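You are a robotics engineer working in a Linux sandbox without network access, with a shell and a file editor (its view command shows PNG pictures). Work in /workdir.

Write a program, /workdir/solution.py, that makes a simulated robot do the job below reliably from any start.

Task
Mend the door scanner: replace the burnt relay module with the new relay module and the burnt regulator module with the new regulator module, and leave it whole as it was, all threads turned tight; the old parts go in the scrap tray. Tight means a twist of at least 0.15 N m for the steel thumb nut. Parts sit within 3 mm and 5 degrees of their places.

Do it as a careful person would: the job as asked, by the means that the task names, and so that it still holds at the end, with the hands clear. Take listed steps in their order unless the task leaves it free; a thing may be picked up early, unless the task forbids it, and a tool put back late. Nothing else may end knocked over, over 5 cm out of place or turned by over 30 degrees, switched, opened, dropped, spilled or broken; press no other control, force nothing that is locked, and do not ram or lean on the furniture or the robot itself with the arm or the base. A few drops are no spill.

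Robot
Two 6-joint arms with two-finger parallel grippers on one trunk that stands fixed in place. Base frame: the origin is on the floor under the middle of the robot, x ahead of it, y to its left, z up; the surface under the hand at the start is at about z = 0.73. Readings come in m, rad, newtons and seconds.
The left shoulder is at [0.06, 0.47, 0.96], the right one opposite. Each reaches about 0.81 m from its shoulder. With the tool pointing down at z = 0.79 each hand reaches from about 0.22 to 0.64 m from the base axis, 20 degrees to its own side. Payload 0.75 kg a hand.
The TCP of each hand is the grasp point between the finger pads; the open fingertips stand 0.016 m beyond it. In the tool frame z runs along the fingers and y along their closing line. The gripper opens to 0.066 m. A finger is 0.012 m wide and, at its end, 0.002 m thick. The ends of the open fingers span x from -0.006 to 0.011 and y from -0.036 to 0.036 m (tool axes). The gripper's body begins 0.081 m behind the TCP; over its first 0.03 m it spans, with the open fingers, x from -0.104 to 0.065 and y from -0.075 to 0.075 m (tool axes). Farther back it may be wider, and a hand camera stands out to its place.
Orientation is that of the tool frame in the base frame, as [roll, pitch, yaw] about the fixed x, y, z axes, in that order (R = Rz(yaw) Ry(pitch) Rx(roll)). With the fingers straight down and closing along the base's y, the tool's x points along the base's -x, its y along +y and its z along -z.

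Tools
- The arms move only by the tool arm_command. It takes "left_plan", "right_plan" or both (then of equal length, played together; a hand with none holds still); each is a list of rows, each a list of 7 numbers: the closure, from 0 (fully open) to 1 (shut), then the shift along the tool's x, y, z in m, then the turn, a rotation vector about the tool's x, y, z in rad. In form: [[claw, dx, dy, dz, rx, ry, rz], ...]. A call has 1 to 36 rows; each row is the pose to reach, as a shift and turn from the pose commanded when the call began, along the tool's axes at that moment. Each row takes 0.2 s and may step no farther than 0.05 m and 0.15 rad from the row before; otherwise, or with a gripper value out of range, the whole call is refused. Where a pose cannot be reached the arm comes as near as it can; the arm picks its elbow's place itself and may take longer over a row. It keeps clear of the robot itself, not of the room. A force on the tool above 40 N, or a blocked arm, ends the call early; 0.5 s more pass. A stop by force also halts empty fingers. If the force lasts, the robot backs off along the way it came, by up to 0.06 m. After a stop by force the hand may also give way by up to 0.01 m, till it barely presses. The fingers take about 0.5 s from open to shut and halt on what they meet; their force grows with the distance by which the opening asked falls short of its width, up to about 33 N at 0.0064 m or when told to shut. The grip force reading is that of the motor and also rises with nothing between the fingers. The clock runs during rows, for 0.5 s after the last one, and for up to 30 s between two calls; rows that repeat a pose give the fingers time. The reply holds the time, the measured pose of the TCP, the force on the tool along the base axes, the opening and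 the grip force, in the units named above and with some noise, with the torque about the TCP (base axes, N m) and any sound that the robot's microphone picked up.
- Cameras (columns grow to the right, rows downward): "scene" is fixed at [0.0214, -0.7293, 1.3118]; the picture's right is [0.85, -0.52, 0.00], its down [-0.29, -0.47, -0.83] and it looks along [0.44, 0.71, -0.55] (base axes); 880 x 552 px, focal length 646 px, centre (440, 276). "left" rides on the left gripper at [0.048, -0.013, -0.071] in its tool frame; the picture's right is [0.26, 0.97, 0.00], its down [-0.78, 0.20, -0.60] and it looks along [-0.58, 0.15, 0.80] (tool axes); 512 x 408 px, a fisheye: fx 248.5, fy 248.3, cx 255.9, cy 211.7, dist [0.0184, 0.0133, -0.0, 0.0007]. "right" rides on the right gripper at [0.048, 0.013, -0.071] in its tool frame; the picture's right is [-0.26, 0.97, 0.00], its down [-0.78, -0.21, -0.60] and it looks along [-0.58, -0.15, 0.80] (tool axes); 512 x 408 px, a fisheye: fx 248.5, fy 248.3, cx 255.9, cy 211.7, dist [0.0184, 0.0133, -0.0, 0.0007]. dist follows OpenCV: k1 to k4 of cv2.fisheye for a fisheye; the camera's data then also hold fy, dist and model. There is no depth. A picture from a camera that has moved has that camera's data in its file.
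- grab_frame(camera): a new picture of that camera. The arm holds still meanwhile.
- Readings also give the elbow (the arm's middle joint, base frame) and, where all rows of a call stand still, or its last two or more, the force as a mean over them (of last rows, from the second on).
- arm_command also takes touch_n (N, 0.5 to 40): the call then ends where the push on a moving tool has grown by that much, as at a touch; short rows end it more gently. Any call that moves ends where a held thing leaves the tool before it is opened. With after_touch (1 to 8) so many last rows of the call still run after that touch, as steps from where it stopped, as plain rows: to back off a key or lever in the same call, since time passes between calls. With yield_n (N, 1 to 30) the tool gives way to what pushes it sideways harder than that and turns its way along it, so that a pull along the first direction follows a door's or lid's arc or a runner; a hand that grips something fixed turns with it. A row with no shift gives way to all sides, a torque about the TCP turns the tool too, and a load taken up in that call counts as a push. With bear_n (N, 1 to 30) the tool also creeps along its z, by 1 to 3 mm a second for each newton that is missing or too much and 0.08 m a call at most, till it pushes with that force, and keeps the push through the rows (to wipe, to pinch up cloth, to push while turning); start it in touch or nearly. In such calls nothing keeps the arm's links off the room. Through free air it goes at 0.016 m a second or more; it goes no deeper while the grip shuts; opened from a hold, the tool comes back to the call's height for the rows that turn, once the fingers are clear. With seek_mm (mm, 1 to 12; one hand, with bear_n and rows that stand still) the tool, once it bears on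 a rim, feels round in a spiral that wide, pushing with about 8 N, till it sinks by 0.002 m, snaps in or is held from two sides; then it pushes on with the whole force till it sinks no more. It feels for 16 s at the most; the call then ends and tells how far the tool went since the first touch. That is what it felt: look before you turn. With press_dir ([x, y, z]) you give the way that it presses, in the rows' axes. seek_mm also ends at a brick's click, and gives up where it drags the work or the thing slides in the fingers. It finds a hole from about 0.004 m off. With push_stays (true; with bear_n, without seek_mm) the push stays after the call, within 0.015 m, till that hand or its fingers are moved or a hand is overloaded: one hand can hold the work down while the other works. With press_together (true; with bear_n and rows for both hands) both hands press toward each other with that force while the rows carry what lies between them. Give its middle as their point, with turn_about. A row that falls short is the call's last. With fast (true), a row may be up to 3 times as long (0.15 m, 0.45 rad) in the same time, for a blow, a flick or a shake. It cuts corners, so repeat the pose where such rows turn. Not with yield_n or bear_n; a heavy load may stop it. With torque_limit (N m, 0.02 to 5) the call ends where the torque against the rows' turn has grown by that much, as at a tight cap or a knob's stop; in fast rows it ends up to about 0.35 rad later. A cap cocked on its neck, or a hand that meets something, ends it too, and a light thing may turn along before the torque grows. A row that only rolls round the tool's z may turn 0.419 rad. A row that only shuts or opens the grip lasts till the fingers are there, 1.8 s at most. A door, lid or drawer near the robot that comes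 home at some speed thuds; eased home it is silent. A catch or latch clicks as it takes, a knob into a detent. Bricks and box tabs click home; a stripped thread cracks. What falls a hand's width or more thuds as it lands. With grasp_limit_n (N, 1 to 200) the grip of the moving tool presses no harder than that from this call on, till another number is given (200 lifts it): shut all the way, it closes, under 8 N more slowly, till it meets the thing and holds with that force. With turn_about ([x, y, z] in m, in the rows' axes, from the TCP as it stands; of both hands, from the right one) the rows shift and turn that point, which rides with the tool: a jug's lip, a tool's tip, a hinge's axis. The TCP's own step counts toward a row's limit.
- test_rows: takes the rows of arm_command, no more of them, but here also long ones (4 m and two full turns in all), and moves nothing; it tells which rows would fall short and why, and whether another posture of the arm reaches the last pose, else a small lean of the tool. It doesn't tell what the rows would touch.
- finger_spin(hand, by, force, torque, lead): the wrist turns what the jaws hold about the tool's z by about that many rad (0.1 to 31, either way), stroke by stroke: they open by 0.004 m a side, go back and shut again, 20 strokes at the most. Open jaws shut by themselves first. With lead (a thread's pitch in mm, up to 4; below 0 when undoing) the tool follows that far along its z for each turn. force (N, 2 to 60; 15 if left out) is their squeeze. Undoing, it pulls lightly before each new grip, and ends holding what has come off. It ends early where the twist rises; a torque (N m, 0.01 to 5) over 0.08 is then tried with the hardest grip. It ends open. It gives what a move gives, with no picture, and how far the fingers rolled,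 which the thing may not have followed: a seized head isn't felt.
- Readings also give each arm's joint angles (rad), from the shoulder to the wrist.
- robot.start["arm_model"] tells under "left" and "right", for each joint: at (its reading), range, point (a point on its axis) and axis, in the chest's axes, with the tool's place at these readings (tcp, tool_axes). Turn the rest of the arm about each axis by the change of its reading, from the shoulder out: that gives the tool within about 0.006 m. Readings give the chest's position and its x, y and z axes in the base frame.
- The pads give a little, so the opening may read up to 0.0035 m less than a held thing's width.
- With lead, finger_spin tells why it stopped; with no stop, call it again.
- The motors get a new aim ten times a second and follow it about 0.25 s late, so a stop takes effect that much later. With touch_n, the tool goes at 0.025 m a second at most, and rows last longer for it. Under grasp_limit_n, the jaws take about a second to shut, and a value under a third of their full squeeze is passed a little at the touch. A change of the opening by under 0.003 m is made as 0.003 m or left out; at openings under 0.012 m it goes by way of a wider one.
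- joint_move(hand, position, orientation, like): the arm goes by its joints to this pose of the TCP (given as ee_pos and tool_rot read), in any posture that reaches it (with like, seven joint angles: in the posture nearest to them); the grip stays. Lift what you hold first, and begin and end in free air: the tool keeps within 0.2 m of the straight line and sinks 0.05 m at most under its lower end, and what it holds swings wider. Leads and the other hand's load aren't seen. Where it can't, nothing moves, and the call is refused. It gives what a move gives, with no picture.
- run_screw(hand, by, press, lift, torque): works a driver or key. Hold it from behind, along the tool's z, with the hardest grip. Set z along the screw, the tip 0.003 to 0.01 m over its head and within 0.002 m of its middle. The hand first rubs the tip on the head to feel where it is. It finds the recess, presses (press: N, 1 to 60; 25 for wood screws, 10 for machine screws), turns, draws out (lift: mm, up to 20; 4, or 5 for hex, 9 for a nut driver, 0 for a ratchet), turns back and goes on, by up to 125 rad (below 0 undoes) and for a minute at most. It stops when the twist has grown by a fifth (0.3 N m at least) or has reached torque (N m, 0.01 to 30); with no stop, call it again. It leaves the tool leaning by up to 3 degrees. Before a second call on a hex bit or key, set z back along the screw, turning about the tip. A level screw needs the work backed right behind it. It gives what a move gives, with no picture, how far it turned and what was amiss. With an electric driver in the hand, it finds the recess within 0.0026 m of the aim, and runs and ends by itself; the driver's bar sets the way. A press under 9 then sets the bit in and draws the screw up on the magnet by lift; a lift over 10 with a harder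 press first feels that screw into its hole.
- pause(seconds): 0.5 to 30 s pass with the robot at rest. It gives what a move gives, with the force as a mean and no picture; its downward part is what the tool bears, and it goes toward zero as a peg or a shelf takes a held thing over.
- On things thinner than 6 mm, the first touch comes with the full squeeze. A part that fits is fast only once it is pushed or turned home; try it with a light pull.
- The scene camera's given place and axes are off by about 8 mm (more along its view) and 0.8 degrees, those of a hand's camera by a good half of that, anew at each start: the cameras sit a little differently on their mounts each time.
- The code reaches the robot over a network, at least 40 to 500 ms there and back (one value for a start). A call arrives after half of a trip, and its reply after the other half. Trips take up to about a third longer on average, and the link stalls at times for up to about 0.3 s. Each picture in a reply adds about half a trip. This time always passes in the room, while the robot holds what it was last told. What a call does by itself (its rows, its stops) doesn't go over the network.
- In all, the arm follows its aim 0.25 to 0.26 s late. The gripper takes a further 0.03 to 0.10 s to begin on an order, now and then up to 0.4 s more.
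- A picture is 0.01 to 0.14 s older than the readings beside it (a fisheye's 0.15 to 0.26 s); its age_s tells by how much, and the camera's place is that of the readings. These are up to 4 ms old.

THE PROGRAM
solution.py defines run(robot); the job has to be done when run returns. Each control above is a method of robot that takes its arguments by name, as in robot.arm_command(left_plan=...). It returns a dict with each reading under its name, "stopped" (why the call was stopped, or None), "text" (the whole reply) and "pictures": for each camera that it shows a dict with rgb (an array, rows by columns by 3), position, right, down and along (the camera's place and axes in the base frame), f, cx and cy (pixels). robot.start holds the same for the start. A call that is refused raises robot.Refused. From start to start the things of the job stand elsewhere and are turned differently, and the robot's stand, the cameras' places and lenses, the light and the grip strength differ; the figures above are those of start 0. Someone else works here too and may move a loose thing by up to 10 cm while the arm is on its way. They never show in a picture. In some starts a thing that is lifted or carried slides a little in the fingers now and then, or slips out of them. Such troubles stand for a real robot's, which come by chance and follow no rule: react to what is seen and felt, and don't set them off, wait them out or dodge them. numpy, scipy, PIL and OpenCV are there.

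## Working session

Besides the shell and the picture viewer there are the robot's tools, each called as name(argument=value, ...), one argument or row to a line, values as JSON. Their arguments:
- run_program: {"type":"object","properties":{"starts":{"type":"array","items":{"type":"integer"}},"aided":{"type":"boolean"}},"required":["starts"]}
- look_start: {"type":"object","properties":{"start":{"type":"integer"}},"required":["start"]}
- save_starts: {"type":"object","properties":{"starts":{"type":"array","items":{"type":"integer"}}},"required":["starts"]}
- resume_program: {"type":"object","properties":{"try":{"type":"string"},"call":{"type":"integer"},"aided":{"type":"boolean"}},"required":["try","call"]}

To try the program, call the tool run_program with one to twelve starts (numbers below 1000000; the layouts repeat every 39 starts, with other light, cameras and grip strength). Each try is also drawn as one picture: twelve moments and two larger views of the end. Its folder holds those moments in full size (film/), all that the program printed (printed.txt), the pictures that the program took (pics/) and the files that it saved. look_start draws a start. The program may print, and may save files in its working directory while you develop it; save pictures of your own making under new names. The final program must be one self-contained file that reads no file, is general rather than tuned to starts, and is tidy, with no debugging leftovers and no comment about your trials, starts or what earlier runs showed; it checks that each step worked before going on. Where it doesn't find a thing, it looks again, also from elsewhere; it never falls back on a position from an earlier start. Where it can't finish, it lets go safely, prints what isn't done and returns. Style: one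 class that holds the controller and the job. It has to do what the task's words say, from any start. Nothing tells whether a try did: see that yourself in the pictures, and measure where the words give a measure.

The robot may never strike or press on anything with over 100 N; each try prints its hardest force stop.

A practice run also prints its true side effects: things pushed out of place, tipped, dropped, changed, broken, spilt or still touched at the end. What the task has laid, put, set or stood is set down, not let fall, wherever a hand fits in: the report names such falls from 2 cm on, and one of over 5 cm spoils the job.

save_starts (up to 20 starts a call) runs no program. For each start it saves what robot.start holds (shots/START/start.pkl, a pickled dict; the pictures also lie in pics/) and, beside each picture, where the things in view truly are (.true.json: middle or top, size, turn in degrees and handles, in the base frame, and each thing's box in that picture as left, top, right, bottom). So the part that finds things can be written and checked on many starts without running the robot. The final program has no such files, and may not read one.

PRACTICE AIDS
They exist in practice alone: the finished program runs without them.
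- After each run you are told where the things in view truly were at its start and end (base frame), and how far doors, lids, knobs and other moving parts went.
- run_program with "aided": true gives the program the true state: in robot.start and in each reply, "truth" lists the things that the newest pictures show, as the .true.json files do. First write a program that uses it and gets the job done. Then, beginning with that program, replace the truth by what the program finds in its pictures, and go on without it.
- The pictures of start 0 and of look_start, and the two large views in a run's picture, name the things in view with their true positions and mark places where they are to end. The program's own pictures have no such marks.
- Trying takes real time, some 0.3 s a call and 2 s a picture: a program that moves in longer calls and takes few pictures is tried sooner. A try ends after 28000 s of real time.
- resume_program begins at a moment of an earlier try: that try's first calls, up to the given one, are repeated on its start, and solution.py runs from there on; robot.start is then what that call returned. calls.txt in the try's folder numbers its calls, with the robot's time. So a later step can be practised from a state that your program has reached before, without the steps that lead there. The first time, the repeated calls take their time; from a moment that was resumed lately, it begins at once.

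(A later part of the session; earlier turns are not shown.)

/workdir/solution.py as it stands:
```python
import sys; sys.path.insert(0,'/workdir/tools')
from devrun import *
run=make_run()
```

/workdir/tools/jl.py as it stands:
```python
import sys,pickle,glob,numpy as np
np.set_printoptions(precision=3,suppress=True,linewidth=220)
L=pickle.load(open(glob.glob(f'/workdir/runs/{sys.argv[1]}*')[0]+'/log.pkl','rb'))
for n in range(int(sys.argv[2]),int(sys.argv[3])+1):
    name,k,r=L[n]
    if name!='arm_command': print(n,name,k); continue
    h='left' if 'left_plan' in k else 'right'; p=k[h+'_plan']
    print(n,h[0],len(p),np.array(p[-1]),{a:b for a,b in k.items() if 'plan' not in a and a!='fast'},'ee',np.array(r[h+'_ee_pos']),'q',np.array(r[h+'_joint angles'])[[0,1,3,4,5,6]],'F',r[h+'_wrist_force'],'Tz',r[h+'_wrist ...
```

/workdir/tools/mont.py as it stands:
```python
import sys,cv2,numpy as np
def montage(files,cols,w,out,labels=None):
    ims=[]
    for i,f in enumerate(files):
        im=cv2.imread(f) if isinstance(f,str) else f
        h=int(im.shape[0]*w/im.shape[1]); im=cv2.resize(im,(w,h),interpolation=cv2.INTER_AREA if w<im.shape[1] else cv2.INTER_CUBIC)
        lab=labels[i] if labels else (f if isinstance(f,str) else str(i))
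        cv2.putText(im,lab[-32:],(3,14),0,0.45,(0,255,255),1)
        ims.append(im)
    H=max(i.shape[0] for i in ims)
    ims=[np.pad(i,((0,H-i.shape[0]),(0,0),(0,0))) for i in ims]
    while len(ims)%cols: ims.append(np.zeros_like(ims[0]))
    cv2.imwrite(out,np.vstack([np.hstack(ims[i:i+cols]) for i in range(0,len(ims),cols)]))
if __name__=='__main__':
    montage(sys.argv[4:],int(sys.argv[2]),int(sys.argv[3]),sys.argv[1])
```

```bash
cd /workdir; awk '/STEP 15/{f=1} f' runs/025_start23/trace.txt | cut -c1-150 | head -40; python3 tools/jl.py 025_start23 540 553 | cut -c1-200;  awk '/STEP 15/{f=1} f' runs/025_start4/trace.txt | cut -c1-150 | head -30
```

```text
#527 ===== STEP 15 put_on ['cover'] t=958
#530 pick right cover (0.0,0.0,-702.0|0.0,t0.0) 
#533   see r cover: ok 0.9 d[-0.1  0.1  0. ][-0.  0.  0.] (503.2,-140.7,0.0|-0.2,t0.0) err[ 0.2 -3.7  0. ] dyaw -0.2 tilt 0
#535   see r cover: ok 0.85 d[ 0.1 -0.2  0.2][-0. -0. -0.] (503.2,-140.9,0.0|-0.2,t0.0) err[ 0.2 -3.9  0. ] dyaw -0.2 tilt 0
#541   settle r 6 calls miss[ 0.1 -0.7 -0.1][-0.1  0.2  0. ]
#545   settle r 4 calls miss[-0.4 -0.3  0.1][-0.3  0.3 -0.1]
#546   grip r 0 () -> 57.3
#546 slip_on right cover (0.0,0.0,-735.0|0.0,t0.0) 
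#549   see r cover: ok 0.81 d[-0.2 -0.9  0.3][-0.4  0.2 -0.1] (316.1,-1.8,85.7|0.9,t0.6) err[ 1.  -2.5  0.7] dyaw -0.1 tilt 0
#549   see r scanner: ok 0.76 d[-0.1 -0.   0. ][-0.  -0.   0.3] (374.4,0.2,0.0|1.3,t0.0) err[ 0.4 -1.8  0.5] dyaw -0.7 tilt 0
#551   see r cover: NO 0.33 d[-0.   0.   0.1][-0.5 -0.1 -0. ] (345.0,27.2,51.3|5.6,t2.1) err[ 1.1 -0.7 -0.7] dyaw 0.6 tilt 4
#551   see r cover: ok 0.69 d[ 0.6 -5.3  0.7][-6.6 -0.9 -0.6] (345.6,22.0,52.0|5.0,t4.6) err[ 1.2 -2.9 -0. ] dyaw 0.0 tilt 4
#551   see r scanner: ok 0.89 d[0.6 0.3 0.1][-0.  -0.   0.2] (374.9,0.6,0.0|1.5,t0.0) err[ 0.9 -1.4  0.5] dyaw -0.5 tilt 0
   #553 STOPPED stopped in row 2 (right hand): the force on the tool passed its limit at 47 N (the readings are from after the stop); the commanded po
Trouble: the right hand was stopped: stopped in row 2 (right hand): the force on the tool passed its limit at 47 N (the readings are from after the st
#553 free_hands 
#553   set_down right cover (498.2,-111.6,0.0|0.0,t0.0) 
#556     see r cover: ok 0.69 d[ 0.1 -1.3  1.8][-1.4 -0.1  0.2] (516.1,-142.7,72.6|-4.4,t2.1) err[-0.3 -3.9  0.7] dyaw -0.4 tilt 2
   #560 STOPPED stopped in row 2 (right hand): the arm was blocked; the commanded pose is now the measured one
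Trouble: the right hand was stopped: stopped in row 2 (right hand): the arm was blocked; the commanded pose is now the measured one
#560 free_hands 
#560   set_down right cover (498.2,-111.6,0.0|0.0,t0.0) 
   #561 STOPPED stopped in row 4 (right hand): the arm was blocked; the commanded pose is now the measured one
Trouble: the right hand was stopped: stopped in row 4 (right hand): the arm was blocked; the commanded pose is now the measured one
#561 free_hands 
#561   set_down right cover (498.2,-111.6,0.0|0.0,t0.0) 
   #562 STOPPED stopped in row 4 (right hand): the arm was blocked; the commanded pose is now the measured one
Trouble: the right hand was stopped: stopped in row 4 (right hand): the arm was blocked; the commanded pose is now the measured one
#562 free_hands 
#562   set_down right cover (498.2,-111.6,0.0|0.0,t0.0) 
   #563 STOPPED stopped in row 4 (right hand): the arm was blocked; the commanded pose is now the measured one
Trouble: the right hand was stopped: stopped in row 4 (right hand): the arm was blocked; the commanded pose is now the measured one
#563 ===== STEP 16 f [] t=1017
#563 free_hands 
#563   set_down right cover (498.2,-111.6,0.0|0.0,t0.0) 
   #564 STOPPED stopped in row 4 (right hand): the arm was blocked; the commanded pose is now the measured one
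Trouble: the right hand was stopped: stopped in row 4 (right hand): the arm was blocked; the commanded pose is now the measured one
#564 free_hands 
#564   set_down right cover (498.2,-111.6,0.0|0.0,t0.0) 
   #565 STOPPED stopped in row 4 (right hand): the arm was blocked; the commanded pose is now the measured one
540 r 2 [ 0.     0.002 -0.002 -0.     0.002  0.002 -0.003] {} ee [ 0.502 -0.141  0.798] q [0.637 0.888 1.044 0.007 1.211 2.218] F [4.9, 3.4, -2.1] Tz -0.01 w 0.0657 
541 r 2 [ 0.    -0.     0.003  0.004 -0.005  0.002  0.004] {} ee [ 0.503 -0.14   0.799] q [0.637 0.888 1.038 0.009 1.21  2.218] F [-0.2, -0.2, -1.7] Tz -0.01 w 0.0657 
542 r 2 [ 0.    -0.004 -0.003  0.011  0.016 -0.012  0.003] {} ee [ 0.504 -0.139  0.798] q [0.637 0.89  1.038 0.01  1.203 2.217] F [0.6, 0.9, 1.8] Tz 0.01 w 0.0657 
543 r 2 [ 0.    -0.003 -0.003  0.003  0.013 -0.01  -0.001] {} ee [ 0.502 -0.141  0.795] q [0.637 0.89  1.049 0.01  1.199 2.217] F [2.1, 1.6, 1.1] Tz -0.02 w 0.0657 
544 r 2 [ 0.     0.004  0.005 -0.011 -0.022  0.016 -0.   ] {} ee [ 0.502 -0.141  0.795] q [0.637 0.89  1.049 0.009 1.201 2.215] F [-4.3, -2.8, -0.4] Tz -0.02 w 0.0657 
545 r 2 [ 0.     0.001 -0.002  0.006  0.006 -0.002 -0.001] {} ee [ 0.503 -0.14   0.796] q [0.637 0.89  1.045 0.009 1.197 2.215] F [-0.8, -0.6, 0.7] Tz 0.01 w 0.0657 
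546 r 2 [ 1. -0. -0. -0.  0.  0.  0.] {'grasp_limit_n': 200} ee [ 0.503 -0.14   0.795] q [0.637 0.89  1.044 0.01  1.197 2.215] F [-4.0, -3.9, 0.6] Tz 0.04 w 0.0573 
547 r 11 [ 1.     0.002  0.001 -0.096 -0.018  0.015 -0.004] {} ee [ 0.502 -0.141  0.874] q [0.637 0.798 0.951 0.01  1.395 2.215] F [1.3, 0.2, -4.6] Tz -0.01 w 0.0573 
548 r 12 [ 1.     0.136 -0.194  0.01   0.021 -0.017 -0.02 ] {} ee [ 0.315 -0.002  0.881] q [ 1.073  0.707  1.098 -0.002  1.333  2.634] F [-5.3, -8.5, -1.4] Tz 0.01 w 0.0573 
549 grab_frame {'camera': 'right'}
550 r 6 [ 1.     0.001  0.062  0.057 -0.     0.017 -0.003] {} ee [0.344 0.025 0.847] q [1.04  0.876 0.897 0.03  1.33  2.513] F [-12.5, -6.1, 21.2] Tz 0.23 w 0.0573 
551 grab_frame {'camera': 'right'}
552 r 6 [ 1.    -0.02   0.02   0.011 -0.007  0.103  0.04 ] {} ee [0.344 0.024 0.844] q [1.014 0.782 1.093 0.108 1.119 2.45 ] F [-15.8, -3.2, 31.2] Tz 0.35 w 0.0573 
553 r 2 [ 1.    -0.025  0.013  0.025 -0.002 -0.05   0.039] {} ee [0.343 0.024 0.843] q [1.018 0.782 1.098 0.108 1.115 2.447] F [2.1, 2.2, -0.6] Tz 0.03 w 0.0573 stopped in row 2 (right hand):
#538 ===== STEP 15 put_on ['cover'] t=1033
#540 pick left cover (0.0,0.0,-702.0|0.0,t0.0) 
#543   see l cover: ok 0.86 d[ 0.1  0.3 -0. ][ 0.1 -0.   0. ] (504.7,119.2,0.0|-0.4,t0.0) err[2.7 1.2 0. ] dyaw -0.4 tilt 0
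#545   see l cover: ok 0.89 d[-0.1 -0.   0.1][ 0.1 -0.  -0. ] (504.6,119.1,0.0|-0.4,t0.0) err[2.6 1.1 0. ] dyaw -0.4 tilt 0
#546   settle l 1 calls miss[-0.5  0.3  0.1][ 0.2  0.1 -0.1]
#549   settle l 3 calls miss[-0.2  0.4 -0.3][ 0.1 -0.   0. ]
#550   grip l 0 () -> 57.2
#550 slip_on left cover (0.0,0.0,-735.0|0.0,t0.0) 
#553   see l cover: ok 0.83 d[-0.1  0.9 -0.5][0.2 0.1 0. ] (323.2,7.2,81.1|-0.1,t0.7) err[2.2 0.9 0.2] dyaw -0.1 tilt 1
#553   see l scanner: ok 0.61 d[0.7 1.6 0.1][ 0. -0. -0.] (382.3,4.5,0.0|-0.1,t0.0) err[2.3 0.5 0.5] dyaw -0.1 tilt 0
#555   see l cover: ok 0.44 d[ 0.  -1.1 -0.8][-0.4  0.  -0. ] (350.8,-20.6,51.2|-0.9,t2.2) err[ 2.  -2.6 -1.8] dyaw -0.9 tilt 4
#555   see l scanner: ok 0.87 d[0.8 0.1 0.1][0. 0. 0.] (383.1,4.6,0.0|-0.1,t0.0) err[3.1 0.6 0.5] dyaw -0.1 tilt 0
   #556 STOPPED stopped in row 6 (left hand): the force on the tool passed its limit at 40 N (the readings are from after the stop); the commanded pos
Trouble: the left hand was stopped: stopped in row 6 (left hand): the force on the tool passed its limit at 40 N (the readings are from after the stop
#556 free_hands 
#556   set_down left cover (506.9,120.8,0.0|0.0,t0.0) 
#559     see l cover: ok 0.45 d[ 0.   0.6 -0.1][ 0.7  0.  -0. ] (521.9,144.9,84.0|1.8,t0.7) err[ 2.8 -2.4 -1.9] dyaw -1.2 tilt 7
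#565     settle l 6 calls miss[-1.  -1.3  1.2][ 0.1 -0.   0. ]
#566     release left cover None (508.1,122.3,0.0|-0.0,t0.0) 
#567       grip l 75 () -> 65.9
#569   grip l 66 () -> 65.9
#572 seek [] 
#572 pick left cover (0.0,0.0,-702.0|0.0,t0.0) 
#575   see l cover: ok 0.88 d[-0.3  1.7 -0.1][0.1 0.  0.5] (507.8,123.6,0.0|0.4,t0.0) err[2.8 0.6 0. ] dyaw -0.6 tilt 0
#577   see l cover: ok 0.89 d[-0.2  0.1  0.3][ 0.1 -0.   0. ] (507.7,123.6,0.0|0.4,t0.0) err[2.7 0.6 0. ] dyaw -0.6 tilt 0
#584   settle l 7 calls miss[-0.8  0.4 -1.2][ 0.2  0.  -0.1]
#585   settle l 1 calls miss[-0.1  0.6  0.2][-0.   0.   0.1]
#586   grip l 0 () -> 57.2
#586 slip_on left cover (0.0,0.0,-735.0|0.0,t0.0) 
#589   see l cover: ok 0.82 d[-0.1  0.8  1. ][0.  0.1 0.2] (324.8,3.0,85.7|-0.0,t0.5) err[ 1.6 -0.  -0.2] dyaw -0.0 tilt 1
```

View /workdir/runs/025_start23/film.png

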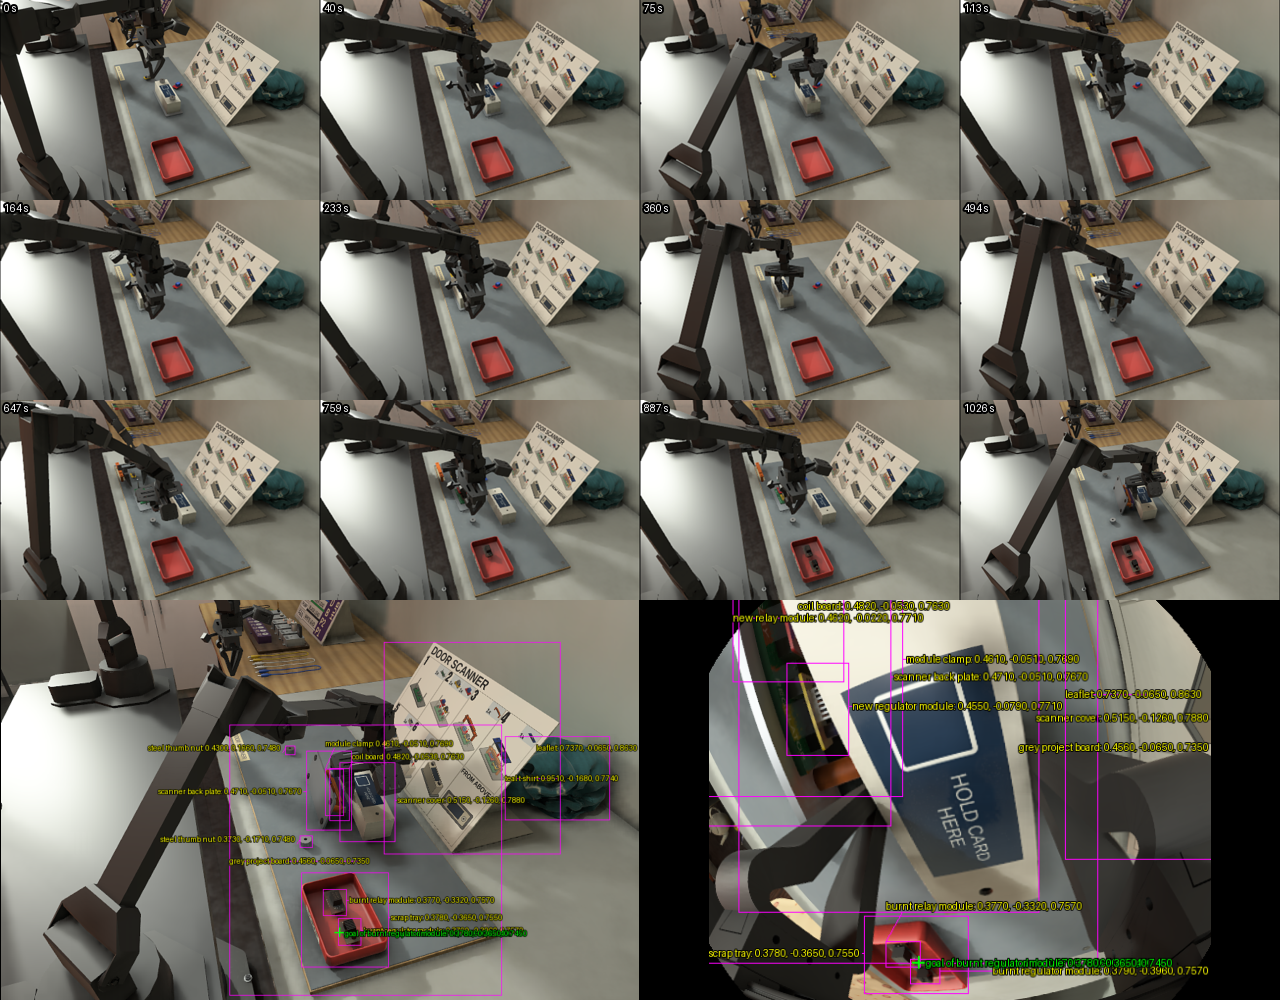

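```bash
cd /workdir; cut -c1-150 runs/025_start0/trace.txt | grep -v look_over | sed -n '1,12p;40,70p'; awk '/STEP 12/{f=1} f' runs/025_start14/trace.txt | cut -c1-150 | head -64; python3 tools/rp.py 025_start0 4 48 57 63 69 > /dev/null; cp view/m1.png view/m2.png;  python3 tools/rp.py 025_start14 4 408:"new reg" 408 413 415 425 428 430 445
```

```text
#0 ===== STEP 0 survey [] t=0
#5 seek 
#7   match scanner 0.17 (570.3,-100.5,0.8|39.8,t2.4)
#7   match scanner 0.28 (569.0,-196.7,14.5|35.3,t0.6)
#7   match scanner 0.13 (615.6,111.4,3.4|79.5,t1.0)
#7   match new relay 0.70 (443.0,96.3,-2.7|33.2,t0.6)
#7   match new relay 0.55 (442.8,96.5,-2.3|-146.8,t0.6)
#7   match new relay 0.17 (424.5,125.4,-0.8|-149.1,t0.2)
#7   match new relay 0.22 (424.5,125.6,-0.5|30.6,t0.2)
#7   see l new relay: ok 0.69 d[ 1.2 -0.7 -2.7][ 1.8 -1.8  0.1] (442.6,96.3,-0.3|33.4,t2.4) err[-3.8  1.  -0.3] dyaw -5.6 tilt 0
#7   match new regulator 0.26 (331.1,166.8,1.0|42.8,t0.7)
#7   match new regulator 0.20 (331.2,166.9,1.4|-137.1,t0.3)
#17 match scanner 0.13 (606.4,100.3,-5.4|-43.3,t0.9)
#17 see r scanner: ok 0.83 d[ 2.4 -0.8 -0.8][-0.1  0.3 -0.2] (419.9,-63.8,0.0|0.6,t0.0) err[1.9 1.2 0.5] dyaw 0.6 tilt 0
#19 see r scanner: ok 0.79 d[-0.8 -0.1  0.2][ 0.1  0.2 -0.1] (420.1,-64.4,0.0|0.6,t0.0) err[2.1 0.6 0.5] dyaw 0.6 tilt 0
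#22 see r scanner: ok 0.63 d[0.  0.4 0.2][ 0.1 -0.2  0. ] (419.7,-64.5,0.0|0.6,t0.0) err[1.7 0.5 0.5] dyaw 0.6 tilt 0
#22 ===== STEP 1 bring_scanner [] t=37
#22 put_aside new relay 
#22   inspect new relay 
#26     see l new relay: ok 0.7 d[6.1 4.  2. ][0.4 1.5 0.2] (446.4,98.3,1.1|36.2,t2.7) err[0.2 2.8 1.1] dyaw -2.8 tilt 0
#26     match new relay 0.70 (446.3,98.5,1.3|36.2,t2.7)
#26     match new relay 0.57 (446.3,98.5,1.1|-143.8,t2.8)
#26   move new relay (269.7,0.5,0.0|0.0,t0.0) {'yaws': array([0. , 1.6, 3.1, 4.7]), 'lean': 0.75}
#26     pick left new relay (1.8,0.0,-729.0|0.0,t0.0) 
#28       see l new relay: ok 0.87 d[-0.5  0.5  0.4][-0.   0.6 -0. ] (445.6,98.2,1.0|35.8,t2.4) err[-0.5  2.7  1. ] dyaw -3.2 tilt 0
#30       see l new relay: ok 0.88 d[-1.1 -0.5  0.1][-0.1  0.1 -0.1] (443.7,97.7,0.6|36.0,t2.0) err[-2.3  2.3  0.6] dyaw -3.0 tilt 0
#31       settle l 1 calls miss[-0.7 -0.2 -0.9][-0.1  0.2 -0. ]
#36       settle l 5 calls miss[ 0.4 -0.3  0.4][-0.2 -0.1  0.1]
#37       grip l 0 () -> 14.4
#37     set_down left new relay (269.7,0.5,0.0|0.0,t0.0) 
#40       see l new relay: ok 0.81 d[-0.2 -1.   0.3][-1.1  0.1  0.2] (269.2,2.2,22.5|0.2,t0.7) err[-2.8  4.3 -1.5] dyaw -2.8 tilt 2
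#42       settle l 2 calls miss[-1.1 -0.  -1.3][0.5 0.3 0.3]
#43       release left new relay None (270.1,1.3,0.0|-0.3,t0.0) 
#44         grip l 32 () -> 32.4
#46     see l new relay: ok 0.8 d[ 0.7  0.6 -0.6][ 1.1 -0.5 -0.1] (269.9,1.4,0.0|0.0,t0.0) err[-3.1  4.4  0. ] dyaw -3.0 tilt 0
#46 put_aside new regulator 
#46   inspect new regulator 
#48     see l new regulator: NO 0.01 d[-0.2  0.2  0. ][ 0.  0. -0.] (324.2,160.8,-0.8|44.7,t0.3) err[-55.8 -73.1   0.2] dyaw -18.3 tilt 100
#48     see l new regulator: NO 0.01 d[0.4 2.1 0.3][ 0.1  0.1 -0.1] (324.2,160.8,-0.8|44.7,t0.3) err[-55.8 -73.1   0.2] dyaw -18.3 tilt 100
Trouble: the new regulator isn't where it was
#48 free_hands 
#49   grip l 66 () -> 66.0
#51 seek [array([0.3, 0.2, 0.7])] 
#405 ===== STEP 12 plug_in ['new regulator'] t=673
#405 inspect new regulator 
#405   look_over left [0.3 0.3 0.7] 0.07 0 
#408   see l new regulator: NO 0.3 d[ 0.9 -0.6 -1.8][ 1.5 -3.8  0.6] (299.3,312.3,-0.8|-102.6,t4.6) err[5.6 3.2 4.2] dyaw -2.6 tilt 21
#408   see l new regulator: NO 0.31 d[ 0.8 -0.5 -1.6][ 1.8 -3.6  2. ] (299.3,312.3,-0.8|-102.6,t4.6) err[5.6 3.2 4.2] dyaw -2.6 tilt 21
Trouble: the new regulator isn't where it was
#408 free_hands 
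#409   grip l 66 () -> 65.9
#411 seek [array([0.3, 0.3, 0.7])] 
#411   look_over left [0.3 0.3 0.7] 0.17 0 
#413   match new regulator 0.39 (300.1,312.3,-2.6|-101.4,t0.2)
#413   match new regulator 0.32 (300.0,312.5,-1.6|77.9,t0.4)
#413   match new regulator 0.51 (421.6,250.1,-0.6|0.1,t0.0)
#413   match new regulator 0.00 (421.7,250.2,0.0|180.0,t0.0)
#413   match new regulator 0.48 (421.6,213.9,-0.2|-0.0,t0.0)
#413   match new regulator 0.00 (421.7,213.9,0.0|180.0,t0.0)
#413   see l new regulator: ok 0.53 d[-0.  -1.5 -0. ][ 0.1 -0.   0.1] (421.2,248.8,-0.0|0.2,t0.1) err[127.2 -61.2   5. ] dyaw 100.2 tilt 21
#413 inspect new regulator 
#413   look_over left [0.4 0.2 0.7] 0.07 0 
#415   see l new regulator: NO 0.04 d[-0.4  1.8  0.6][ 0.6 -0.5  0.4] (421.2,248.8,-0.0|0.2,t0.1) err[127.2 -61.2   5. ] dyaw 100.2 tilt 21
#415   see l new regulator: NO 0.32 d[-9.5 -0.2  2. ][-0.3 -0.5  0.2] (421.2,248.8,-0.0|0.2,t0.1) err[127.2 -61.2   5. ] dyaw 100.2 tilt 21
Trouble: the new regulator isn't where it was
#415 free_hands 
#416   grip l 66 () -> 65.9
#418 seek [array([0.4, 0.2, 0.7])] 
#418   look_over left [0.4 0.2 0.7] 0.17 0 
#420   match new regulator 0.45 (407.8,167.0,-0.7|-1.2,t0.4)
#420   match new regulator 0.79 (410.9,167.4,1.3|-179.6,t0.1)
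#420   match new regulator 0.16 (409.9,286.6,1.6|-179.7,t0.4)
#420   match new regulator 0.22 (409.9,286.8,2.2|0.3,t0.4)
#420   match new regulator 0.12 (410.0,213.8,1.6|-178.3,t0.4)
#420   match new regulator 0.00 (407.6,213.7,0.3|0.2,t0.0)
#420   see l new regulator: NO 0.04 d[-3.4 -0.2 -0. ][ 0.  -0.6 -0.2] (411.1,166.9,0.0|-179.6,t0.0) err[ 117.1 -143.1    5. ] dyaw -79.6 tilt 21
#420   look_over left [0.4 0.2] 0.17 0 
#422   match new regulator 0.25 (413.2,175.4,2.6|0.5,t0.2)
#422   match new regulator 0.23 (413.0,175.3,2.6|179.7,t0.2)
#422   match new regulator 0.26 (412.3,294.2,3.3|179.5,t0.5)
#422   match new regulator 0.28 (412.1,294.6,4.6|-0.5,t0.4)
#422   match new regulator 0.34 (413.0,207.8,2.3|-179.7,t0.2)
#422   match new regulator 0.36 (413.0,207.9,2.4|0.2,t0.2)
#422   look_over right [ 0.4 -0.2] 0.17 0 
#425   match new regulator 0.14 (419.5,-328.9,2.1|-180.0,t0.1)
#425   match new regulator 0.13 (421.7,-328.6,6.0|-0.4,t0.4)
#425   match new regulator 0.05 (421.2,-213.9,-0.5|-179.9,t0.2)
#425   match new regulator 0.20 (421.2,-213.0,-1.8|0.9,t0.3)
#425   match new regulator 0.04 (421.7,-255.8,0.3|-179.9,t0.0)
#425   match new regulator 0.12 (421.0,-255.9,-1.4|0.3,t0.2)
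#425   look_over left [0.4 0.3] 0.17 0 
#428   match new regulator 0.52 (299.9,313.1,-1.6|-103.7,t0.7)
#428   match new regulator 0.42 (300.0,313.1,-2.5|76.1,t0.3)
#428   match new regulator 0.73 (414.9,280.4,3.3|-180.0,t0.2)
#428   match new regulator 0.54 (413.3,279.8,-0.5|0.8,t0.1)
#428   match new regulator 0.15 (415.9,264.3,0.8|-0.2,t0.1)
#428   match new regulator 0.24 (415.9,264.2,0.4|180.0,t0.1)
#428   see l new regulator: ok 0.72 d[ 0.1  0.2 -0. ][ 0.1 -0.1 -0.2] (416.4,279.8,-0.0|179.8,t0.1) err[122.4 -30.2   5. ] dyaw -80.2 tilt 21
#428 inspect new regulator 
#428   look_over left [0.4 0.3 0.7] 0.07 0 
#430   see l new regulator: NO 0.03 d[-0.  0. -0.][ 0.1 -0.7 -0.1] (416.4,279.8,-0.0|179.8,t0.1) err[122.4 -30.2   5. ] dyaw -80.2 tilt 21
#430   see l new regulator: NO 0.16 d[-4.8  7.1  1.3][ 0.7 -0.2  0.1] (416.4,279.8,-0.0|179.8,t0.1) err[122.4 -30.2   5. ] dyaw -80.2 tilt 21
Trouble: the new regulator isn't where it was
#430 free_hands 
#431   grip l 66 () -> 65.9
#433 seek [array([0.4, 0.3, 0.7])] 
#433   look_over left [0.4 0.3 0.7] 0.17 0 
```

View /workdir/view/m2.png

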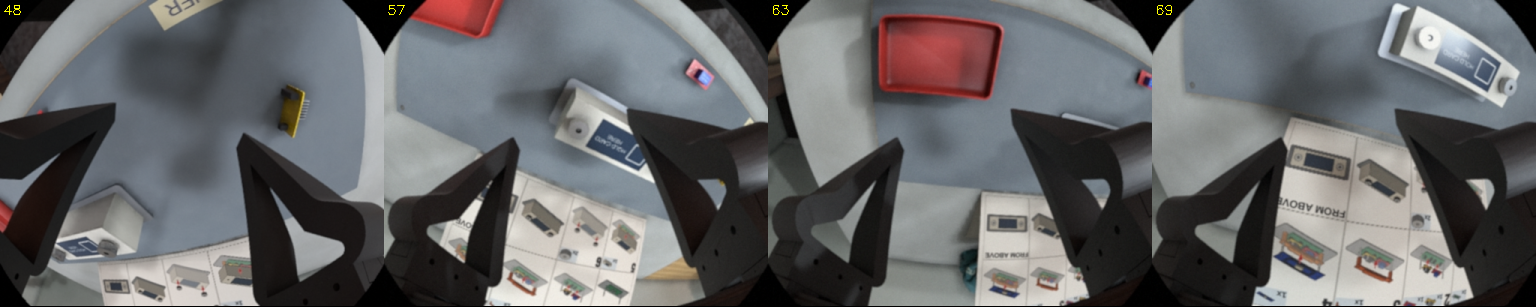

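View /workdir/view/m1.png

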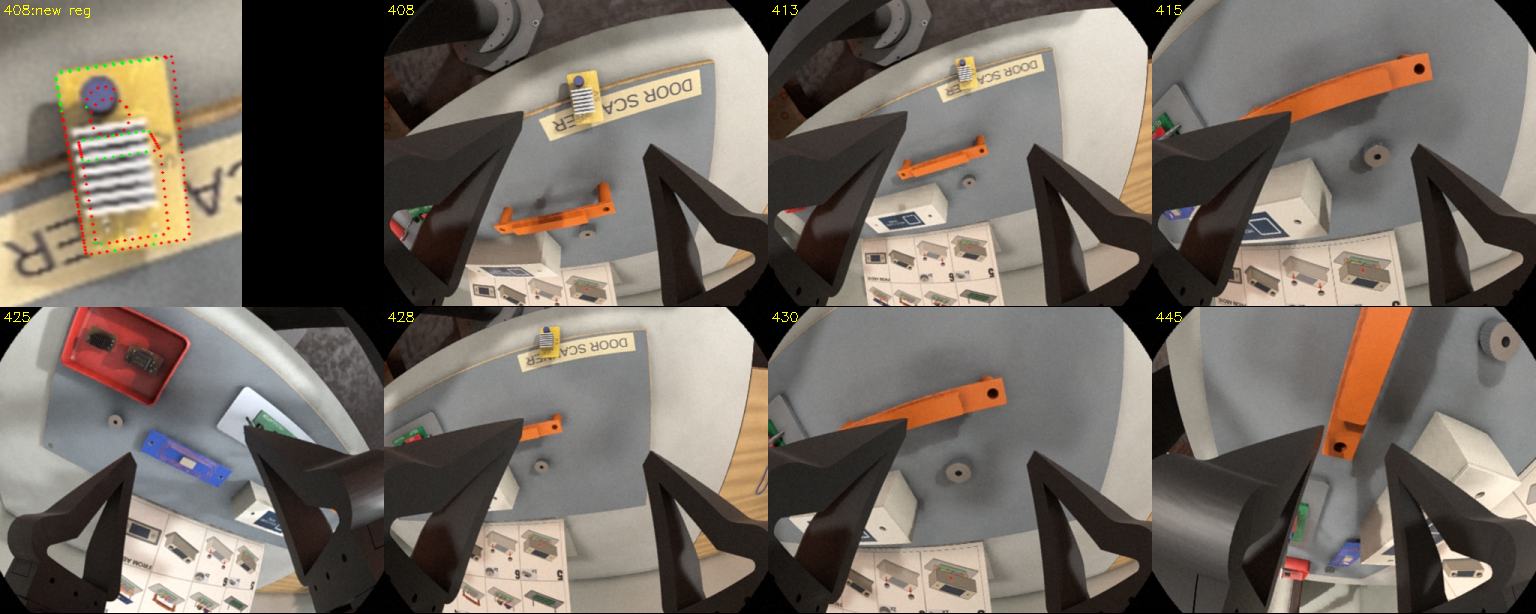

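```bash
cd /workdir; ls; wc -l src/*.py; cat build.sh dev.sh; cat src/1_geo.py
```

```text
backup
build.sh
dev.sh
pics
runs
shots
solution.py
src
start0
tools
view
  361 src/1_geo.py
  160 src/2_arm.py
  310 src/3_ctl.py
  479 src/4_job.py
 1310 total
#!/bin/sh
cd /workdir; cat src/1_geo.py src/2_arm.py src/3_ctl.py src/4_job.py > tools/mend.py
if [ "$1" = final ]; then cp tools/mend.py solution.py; fi
#!/bin/sh
# usage: dev.sh "args for make_run"
cd /workdir; ./build.sh
cat > solution.py <<X
import sys; sys.path.insert(0,'/workdir/tools')
from devrun import *
run=make_run($1)
X
"""Mend the door scanner: swap its two burnt modules for the new ones and close it up again.

The arms are soft and their readings are off, so all fine work goes by the hand cameras: models of the parts are
fitted to the edges in each picture, and one Kalman filter keeps the parts' poses together with the arms' errors.
A hand's pose is that of the point midway between its fingertips.
"""
from itertools import product
from types import SimpleNamespace

import cv2
import numpy as np
from scipy.linalg import block_diag
from scipy.spatial.transform import Rotation

MM = 0.001
UP = np.array([0.0, 0.0, 1.0])
DOWN = np.diag([-1.0, 1.0, -1.0])
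BOARD_TOP = 0.741
BOARD_COLOUR = (110, 125, 140)


# Poses

def turn(vector):
    return Rotation.from_rotvec(vector).as_matrix()


def turn_of(matrix):
    return Rotation.from_matrix(matrix[:3, :3]).as_rotvec()


def yaw_of(pose):
    return np.arctan2(pose[1, 0] - pose[0, 1], pose[0, 0] + pose[1, 1])


def frame(place=(0, 0, 0), axes=np.eye(3)):
    pose = np.eye(4)
    pose[:3, :3], pose[:3, 3] = axes, place
    return pose


def standing(place, yaw=0.0, height=BOARD_TOP):
    return frame((place[0], place[1], height), turn(yaw * UP))


def inverse(pose):
    return frame(-pose[:3, :3].T @ pose[:3, 3], pose[:3, :3].T)


def apply(pose, points):
    return np.asarray(points) @ pose[:3, :3].T + pose[:3, 3]


def unit(vectors):
    return vectors / (np.linalg.norm(vectors, axis=-1, keepdims=True) + 1e-12)


def nudge(step, pivot):
    """The motion that turns by step[3:] about the pivot and shifts by step[:3]."""
    axes = turn(step[3:])
    return frame(pivot + step[:3] - axes @ pivot, axes)


def moved(pose, shift, twist=(0, 0, 0)):
    return nudge(np.r_[shift, twist], pose[:3, 3]) @ pose


def raised(pose, height):
    return moved(pose, height * UP)


def difference(goal, pose):
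    """The shift and turn, in the outer frame's axes, that lead from a pose to a goal."""
    return np.r_[goal[:3, 3] - pose[:3, 3], turn_of(goal[:3, :3] @ pose[:3, :3].T)]


def spiral(count, gap):
    """Level shifts that begin with none and spread evenly outward."""
    numbers = np.arange(count)
    return gap * np.sqrt(numbers)[:, None] * np.c_[np.cos(2.4 * numbers), np.sin(2.4 * numbers), 0 * numbers]


def carried(lever):
    """What turns a nudge about one point into the same nudge about a point this far from it."""
    return np.block([[np.eye(3), np.cross(np.eye(3), lever).T], [np.zeros((3, 3)), np.eye(3)]])


# Shapes. A solid is a row: round or not, middle, half sizes, colour, and the weight of its edges in a fit, which is
# negative for bare metal, whose brightness can't be foretold. A body is a pair of solids and their pose.

def block(x, y, across, along, foot, top, colour=(0, 0, 0), weight=1):
    return [0, *(MM * np.array([x, y, (foot + top) / 2, across / 2, along / 2, (top - foot) / 2])), *colour, weight]


def disc(x, y, diameter, foot, top, colour, weight=1):
    return [1, *block(x, y, diameter, diameter, foot, top, colour, weight)[1:]]


def bounds(bodies):
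    """The lowest and the highest corner of the upright box round bodies."""
    signs = np.array(list(product((-1, 1), repeat=3)))[:, None]
    points = np.vstack([apply(pose, solids[:, 1:4] + signs * solids[:, 4:7]).reshape(-1, 3) for solids, pose in bodies])
    return points.min(0), points.max(0)


def gap_between(box, other):
    return np.maximum(other[0] - box[1], box[0] - other[1])[..., :2].max(-1)


def cast(eye, directions, bodies):
    """Depth, colour and face number of what rays meet first among bodies."""
    count = len(directions)
    depth, colour, face = np.full(count, np.inf), np.full((count, 3), BOARD_COLOUR, float), np.full(count, -1)
    for number, (solids, pose) in enumerate(bodies):
        origin = (apply(inverse(pose), eye) - solids[:, 1:4])[None]
        way = (directions @ pose[:3, :3] + 1e-12)[:, None]
        middle, half = -origin / way, solids[:, 4:7] / np.abs(way)
        near, far = middle - half, middle + half
        discs = solids[:, 0] == 1
        flat = (way[..., :2] ** 2).sum(-1)
        closest = -(origin[:, discs, :2] * way[..., :2]).sum(-1) / flat
        chord = closest ** 2 - ((origin[:, discs, :2] ** 2).sum(-1) - solids[discs, 4] ** 2) / flat
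        chord = np.where(chord > 0, np.sqrt(np.abs(chord)), -1)
        near[:, discs, :2], far[:, discs, :2] = (closest - chord)[..., None], (closest + chord)[..., None]
        enter = near.max(-1)
        enter[(enter > far.min(-1)) | (enter < 0)] = np.inf
        first, each = enter.argmin(1), np.arange(count)
        side, nearer = near[each, first].argmax(-1), enter[each, first] < depth
        depth[nearer] = enter[each, first][nearer]
        colour[nearer] = (solids[first, 7:10] * np.where(side == 2, 1, 0.7)[:, None])[nearer]
        face[nearer] = (1000 * number + 3 * first + side)[nearer]
    return depth, colour, face


def outline(solids, eye, spacing):
    """Points, tangents and solid numbers along the edges of solids, as seen from an eye in their frame."""
    points, tangents, owners = [], [], []
    for number, solid in enumerate(solids):
        middle, half = solid[1:4], solid[4:7]
        step = spacing * np.linalg.norm(middle - eye)
        levels = (1, -1) if half[2] > 0.3 * MM else (1,)
        lines = []
        if solid[0]:
            angle = np.linspace(0, 2 * np.pi, max(10, int(2 * np.pi * half[0] / step)), endpoint=False)
            ring = np.c_[np.cos(angle), np.sin(angle), 0 * angle]
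            for level in levels:
                points.append(middle + half * (ring + level * UP))
                tangents.append(np.cross(UP, ring))
            towards = eye - middle
            spread = np.arccos(half[0] / max(half[0], np.hypot(*towards[:2])))
            for angle in np.arctan2(towards[1], towards[0]) + np.array([-spread, spread]):
                lines.append(([np.cos(angle), np.sin(angle), 0], 2))
        else:
            for a in (-1, 1):
                lines += [([0, a, level], 0) for level in levels] + [([a, 0, level], 1) for level in levels]
                lines += [([a, b, 0], 2) for b in (-1, 1)]
        for corner, axis in lines:
            count = min(int(2 * half[axis] / step + 0.3), 40)
            along = (np.arange(count) + 0.7) / (count + 0.4) * 2 - 1
            points.append(middle + half * (corner + along[:, None] * np.eye(3)[axis]))
            tangents.append(np.tile(np.eye(3)[axis], (count, 1)))
        owners += [number] * (sum(map(len, points)) - len(owners))
    return np.vstack(points), np.vstack(tangents), np.array(owners, int)


# Pictures

def project(lens, points):
    """Pixels of points given in a fisheye's frame."""
    side = np.hypot(points[:, 0], points[:, 1]) + 1e-12
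    angle = np.arctan2(side, points[:, 2])
    radius = angle * np.polyval([*lens["dist"][::-1], 1], angle ** 2)
    return points[:, :2] * (radius / side)[:, None] * [lens["f"], lens["fy"]] + [lens["cx"], lens["cy"]]


def rays(lens, pixels):
    """Unit rays in a fisheye's frame through pixels."""
    flat = (pixels - [lens["cx"], lens["cy"]]) / [lens["f"], lens["fy"]]
    angle = radius = np.linalg.norm(flat, axis=1) + 1e-12
    for _ in range(8):
        angle = radius / np.polyval([*lens["dist"][::-1], 1], angle ** 2)
    return np.c_[flat * (np.sin(angle) / radius)[:, None], np.cos(angle)]


def pixels_of(view, points):
    return project(view.lens, apply(inverse(view.pose), points))


def tone(rgb):
    """Log colours, with brightness counting less than hue so that shadows matter little."""
    logs = np.log(np.asarray(rgb, np.float32) + 12)
    return logs - 0.6 * logs.mean(-1, keepdims=True)


def sample(image, pixels):
    pixels = pixels.astype(np.float32)
    return cv2.remap(image, pixels[..., 0], pixels[..., 1], cv2.INTER_LINEAR, borderMode=cv2.BORDER_REPLICATE)


def contrast(change, expected):
    """The part of a change of tone that is as expected, and the size expected; where none is, any change will do."""
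    size = np.linalg.norm(expected, axis=-1)
    along = np.where(size > 0, (change * unit(expected)).sum(-1), np.linalg.norm(change, axis=-1))
    return along, np.where(size > 0, size, 0.3)


def edges_seen(view, bodies, others, spacing=0.016):
    """The bodies' edge points that the view should show, with the change of tone expected across each."""
    eye, found = view.pose[:3, 3], []
    for number, (solids, pose) in enumerate(bodies):
        point, tangent, owner = outline(solids, apply(inverse(pose), eye), spacing)
        found.append((apply(pose, point), tangent @ pose[:3, :3].T, 1000 * number + 3 * owner, solids[owner, 10]))
    points, tangents, owners, weights = map(np.concatenate, zip(*found))
    pixels = pixels_of(view, points)
    along = pixels_of(view, points + MM * tangents) - pixels
    normals, reach = unit(along[:, ::-1] * [1, -1]), np.linalg.norm(points - eye, axis=1)
    beside = pixels + np.array([-2.2, -0.15, 0.15, 2.2])[:, None, None] * normals
    depth, colour, face = cast(eye, rays(view.lens, beside.reshape(-1, 2)) @ view.pose[:3, :3].T, bodies + others)
    depth, colour, face = depth.reshape(4, -1), colour.reshape(4, -1, 3), face.reshape(4, -1)
    own = ((face >= owners) & (face < owners + 3) & (np.abs(depth - reach) < 2 * MM))[1:3].any(0)
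    change = (tone(colour[2]) - tone(colour[1])) * (weights > 0)[:, None]
    alone = np.abs(colour[[0, 3]] - colour[[1, 2]]).max((0, 2)) < 1
    size = np.where(weights < 0, 1, np.linalg.norm(change, axis=1))
    weights = np.abs(weights) * np.where(alone, 1, 0.3) * np.minimum(size / 0.4, 1) ** 2
    keep = own & (face[1] != face[2]) & (size > 0.05)
    keep &= (sample(view.clear, pixels[None])[0] > 0) & (np.linalg.norm(along, axis=1) * reach > 0.06)
    return SimpleNamespace(points=points[keep], normals=normals[keep], change=change[keep], owners=owners[keep],
                           weights=weights[keep])


def edges_of(view, bodies, others):
    """The edges of bodies that move as one among others, as a function of their motion."""
    return lambda motion: edges_seen(view, [(solids, motion @ pose) for solids, pose in bodies], others)


def slopes(view, points, pivot):
    """Pixels of points, and how they shift with each part of a nudge."""
    pixels = pixels_of(view, points)
    shifted = [pixels_of(view, apply(nudge(step, pivot), points)) for step in 1e-5 * np.eye(6)]
    return pixels, (np.stack(shifted, -1) - pixels[..., None]) / 1e-5


def measure(view, edges, pixels, span):
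    """How far along its normal each edge lies from its pixel, and how clearly it shows."""
    steps = np.arange(-span - 2, span + 2.1, 0.5)
    each = np.arange(len(pixels))
    line = pixels[:, None] + steps[:, None] * edges.normals[:, None]
    aside = edges.normals[:, None, ::-1] * [1, -1]
    profile = sum(sample(view.rgb, line + k * aside) for k in (-1, 0, 1)) / 3
    change = tone(profile[:, 4:]) - tone(profile[:, :-4])
    response, size = contrast(change, edges.change[:, None])
    match = response / (np.linalg.norm(change, axis=2) + 1e-6)
    peak = (response[:, 1:-1] >= response[:, :-2]) & (response[:, 1:-1] >= response[:, 2:])
    clarity = (np.clip(response / (0.03 + 0.35 * size), 0, 1) * np.clip(2 * match - 0.5, 0, 1))[:, 1:-1] * peak
    best = (clarity * np.exp(-0.5 * (steps[3:-3] / span) ** 2)).argmax(1)
    local = profile[each[:, None], np.clip(best[:, None] + 3 + np.arange(-5, 6), 0, len(steps) - 1)]
    rise = np.einsum("nsc,nc->ns", np.diff(local, axis=1), unit(local[:, 8] - local[:, 2]))
    rise = np.clip(rise - 0.3 * rise.max(1, keepdims=True), 0, None) ** 2
    offset = steps[best + 3] + (rise * (np.arange(-4.5, 5) / 2)).sum(1) / (rise.sum(1) + 1e-9)
    return offset, clarity[each, best]


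def search(view, edges, pivot, root):
    """The nudge, among those that the spread allows, that lays the edges best on the picture."""
    rng = np.random.default_rng(0)
    pixels, slope = slopes(view, edges.points, pivot)
    width = np.sqrt(((slope @ root) ** 2).sum((1, 2)).mean())
    best, scale = np.zeros((1, 6)), 1.0
    while width * scale > 1.2:
        blur = np.clip(width * scale / 5, 1, 3)
        tries = best[rng.integers(len(best), size=1000)] + scale * rng.normal(size=(1000, 6))
        tries[:len(best)] = best
        few = rng.permutation(len(pixels))[:200]
        smooth = cv2.GaussianBlur(view.tones, (0, 0), blur)
        spots = pixels[few] + np.tensordot(tries @ root.T, slope[few], (1, 2))
        across = (0.7 + blur) * edges.normals[few]
        response, size = contrast(sample(smooth, spots + across) - sample(smooth, spots - across), edges.change[few])
        score = np.clip(response / (0.03 + 0.5 * size), -0.2, 1) @ edges.weights[few] / edges.weights[few].sum()
        best = tries[np.argsort(0.004 * (tries ** 2).sum(1) - score)[:15]]
        scale *= 0.55
    return root @ best[0]


def fit(view, model, pivot, root, motion=None):
    """Move a model till its edges lie on the view's picture, beginning with the given motion or with a search.

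    root is a square root of the covariance of the nudge about the pivot. Returns the motion, the share of the edges
    found in place (None if they are out of sight), and the covariance that is left.
    """
    unseen = np.eye(4), None, root @ root.T
    if motion is None:
        edges = model(np.eye(4))
        if len(edges.points) < 12:
            return unseen
        motion = nudge(search(view, edges, pivot, root), pivot)
    for spans in ((4, 3, 3), (2.5, 2, 2)):
        edges, start = model(motion), inverse(motion)
        if len(edges.points) < 12:
            return unseen
        for span in spans:
            pixels, slope = slopes(view, apply(motion @ start, edges.points), apply(motion, pivot))
            offsets, found = measure(view, edges, pixels, span)
            rows = np.einsum("ni,nij->nj", edges.normals, slope) @ root
            gone = np.linalg.solve(root, np.r_[apply(motion, pivot) - pivot, turn_of(motion)])
            step = np.zeros(6)
            for _ in range(5):
                weighted = rows.T * edges.weights * found / (1 + ((offsets - rows @ step) / (0.35 * span)) ** 2) ** 2
                normal = weighted @ rows + np.eye(6)
                step = np.linalg.solve(normal, weighted @ offsets - gone)
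            motion = nudge(root @ step, apply(motion, pivot)) @ motion
    share = np.average(found * (np.abs(offsets - rows @ step) < 1), weights=edges.weights)
    return motion, share, root @ np.linalg.inv(normal) @ root.T


def resemblance(view, bodies, others):
    """The correlation between the picture's colours and those expected of bodies and what lies round them."""
    corners = pixels_of(view, np.array(list(product(*zip(*bounds(bodies))))))
    pixels = np.array(list(product(*np.linspace(corners.min(0), corners.max(0), 30).T)))
    pixels = pixels[sample(view.clear, pixels[None])[0] > 0]
    if len(pixels) < 200:
        return 0
    colours = cast(view.pose[:3, 3], rays(view.lens, pixels) @ view.pose[:3, :3].T, bodies + others)[1]
    expected, seen = (unit((tones - tones.mean(0)).ravel()) for tones in (tone(colours), sample(view.tones, pixels[None])[0]))
    return expected @ seen


def look_alikes(view, bodies, area, count=3):
    """Poses at the spots in an area of the board that best match the bodies' colours from above."""
    low, high = bounds(bodies)
    cell, eye = np.linalg.norm(high[:2]) / 12, 50 * UP
    across = cell * np.arange(-16, 17)
    directions = unit(np.array(list(product(across, across, [0]))) - eye)
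    depth, _, face = cast(eye, directions, bodies)
    height = BOARD_TOP + eye[2] - np.median(depth[face >= 0])
    xs, ys = (np.arange(first - 8 * cell, last + 8 * cell, cell) for first, last in zip(*area))
    grid = np.stack(np.meshgrid(xs, ys, [height], indexing="ij"), -1)[:, :, 0]
    pixels = pixels_of(view, grid.reshape(-1, 3)).reshape(len(xs), len(ys), 2)
    clear = sample(view.clear, pixels) > 0
    if not clear.any():
        return []
    tones = sample(cv2.GaussianBlur(view.tones, (0, 0), 0.3 * view.lens["f"] * cell / (view.pose[2, 3] - height)), pixels)
    tones = (tones - np.median(tones[clear], axis=0)) * clear[..., None]
    yaws, scores = np.arange(24) * np.pi / 12, []
    for yaw in yaws:
        _, colour, face = cast(eye, directions @ turn(yaw * UP), bodies)
        support = cv2.dilate((face >= 0).reshape(33, 33).astype(np.float32), np.ones((7, 7)))
        support /= support.sum()
        pattern = tone(colour).reshape(33, 33, 3)
        pattern -= np.tensordot(support, pattern)
        own = np.tensordot(support, pattern ** 2).sum()
        shared = sum(cv2.filter2D(tones[..., k], -1, support * pattern[..., k]) for k in range(3))
        seen = cv2.filter2D((tones ** 2).sum(2), -1, support) - (cv2.filter2D(tones, -1, support) ** 2).sum(2)
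        scores.append(shared / np.sqrt(own * (seen + 0.2 * own)))
    best, found = np.max(scores, 0) * clear, []
    while len(found) < count and best.max() > 0.2:
        spot = np.unravel_index(best.argmax(), best.shape)
        found.append(standing(grid[spot], yaws[np.argmax([score[spot] for score in scores])]))
        best[np.linalg.norm(grid - grid[spot], axis=2) < 8 * cell] = 0
    return found
```

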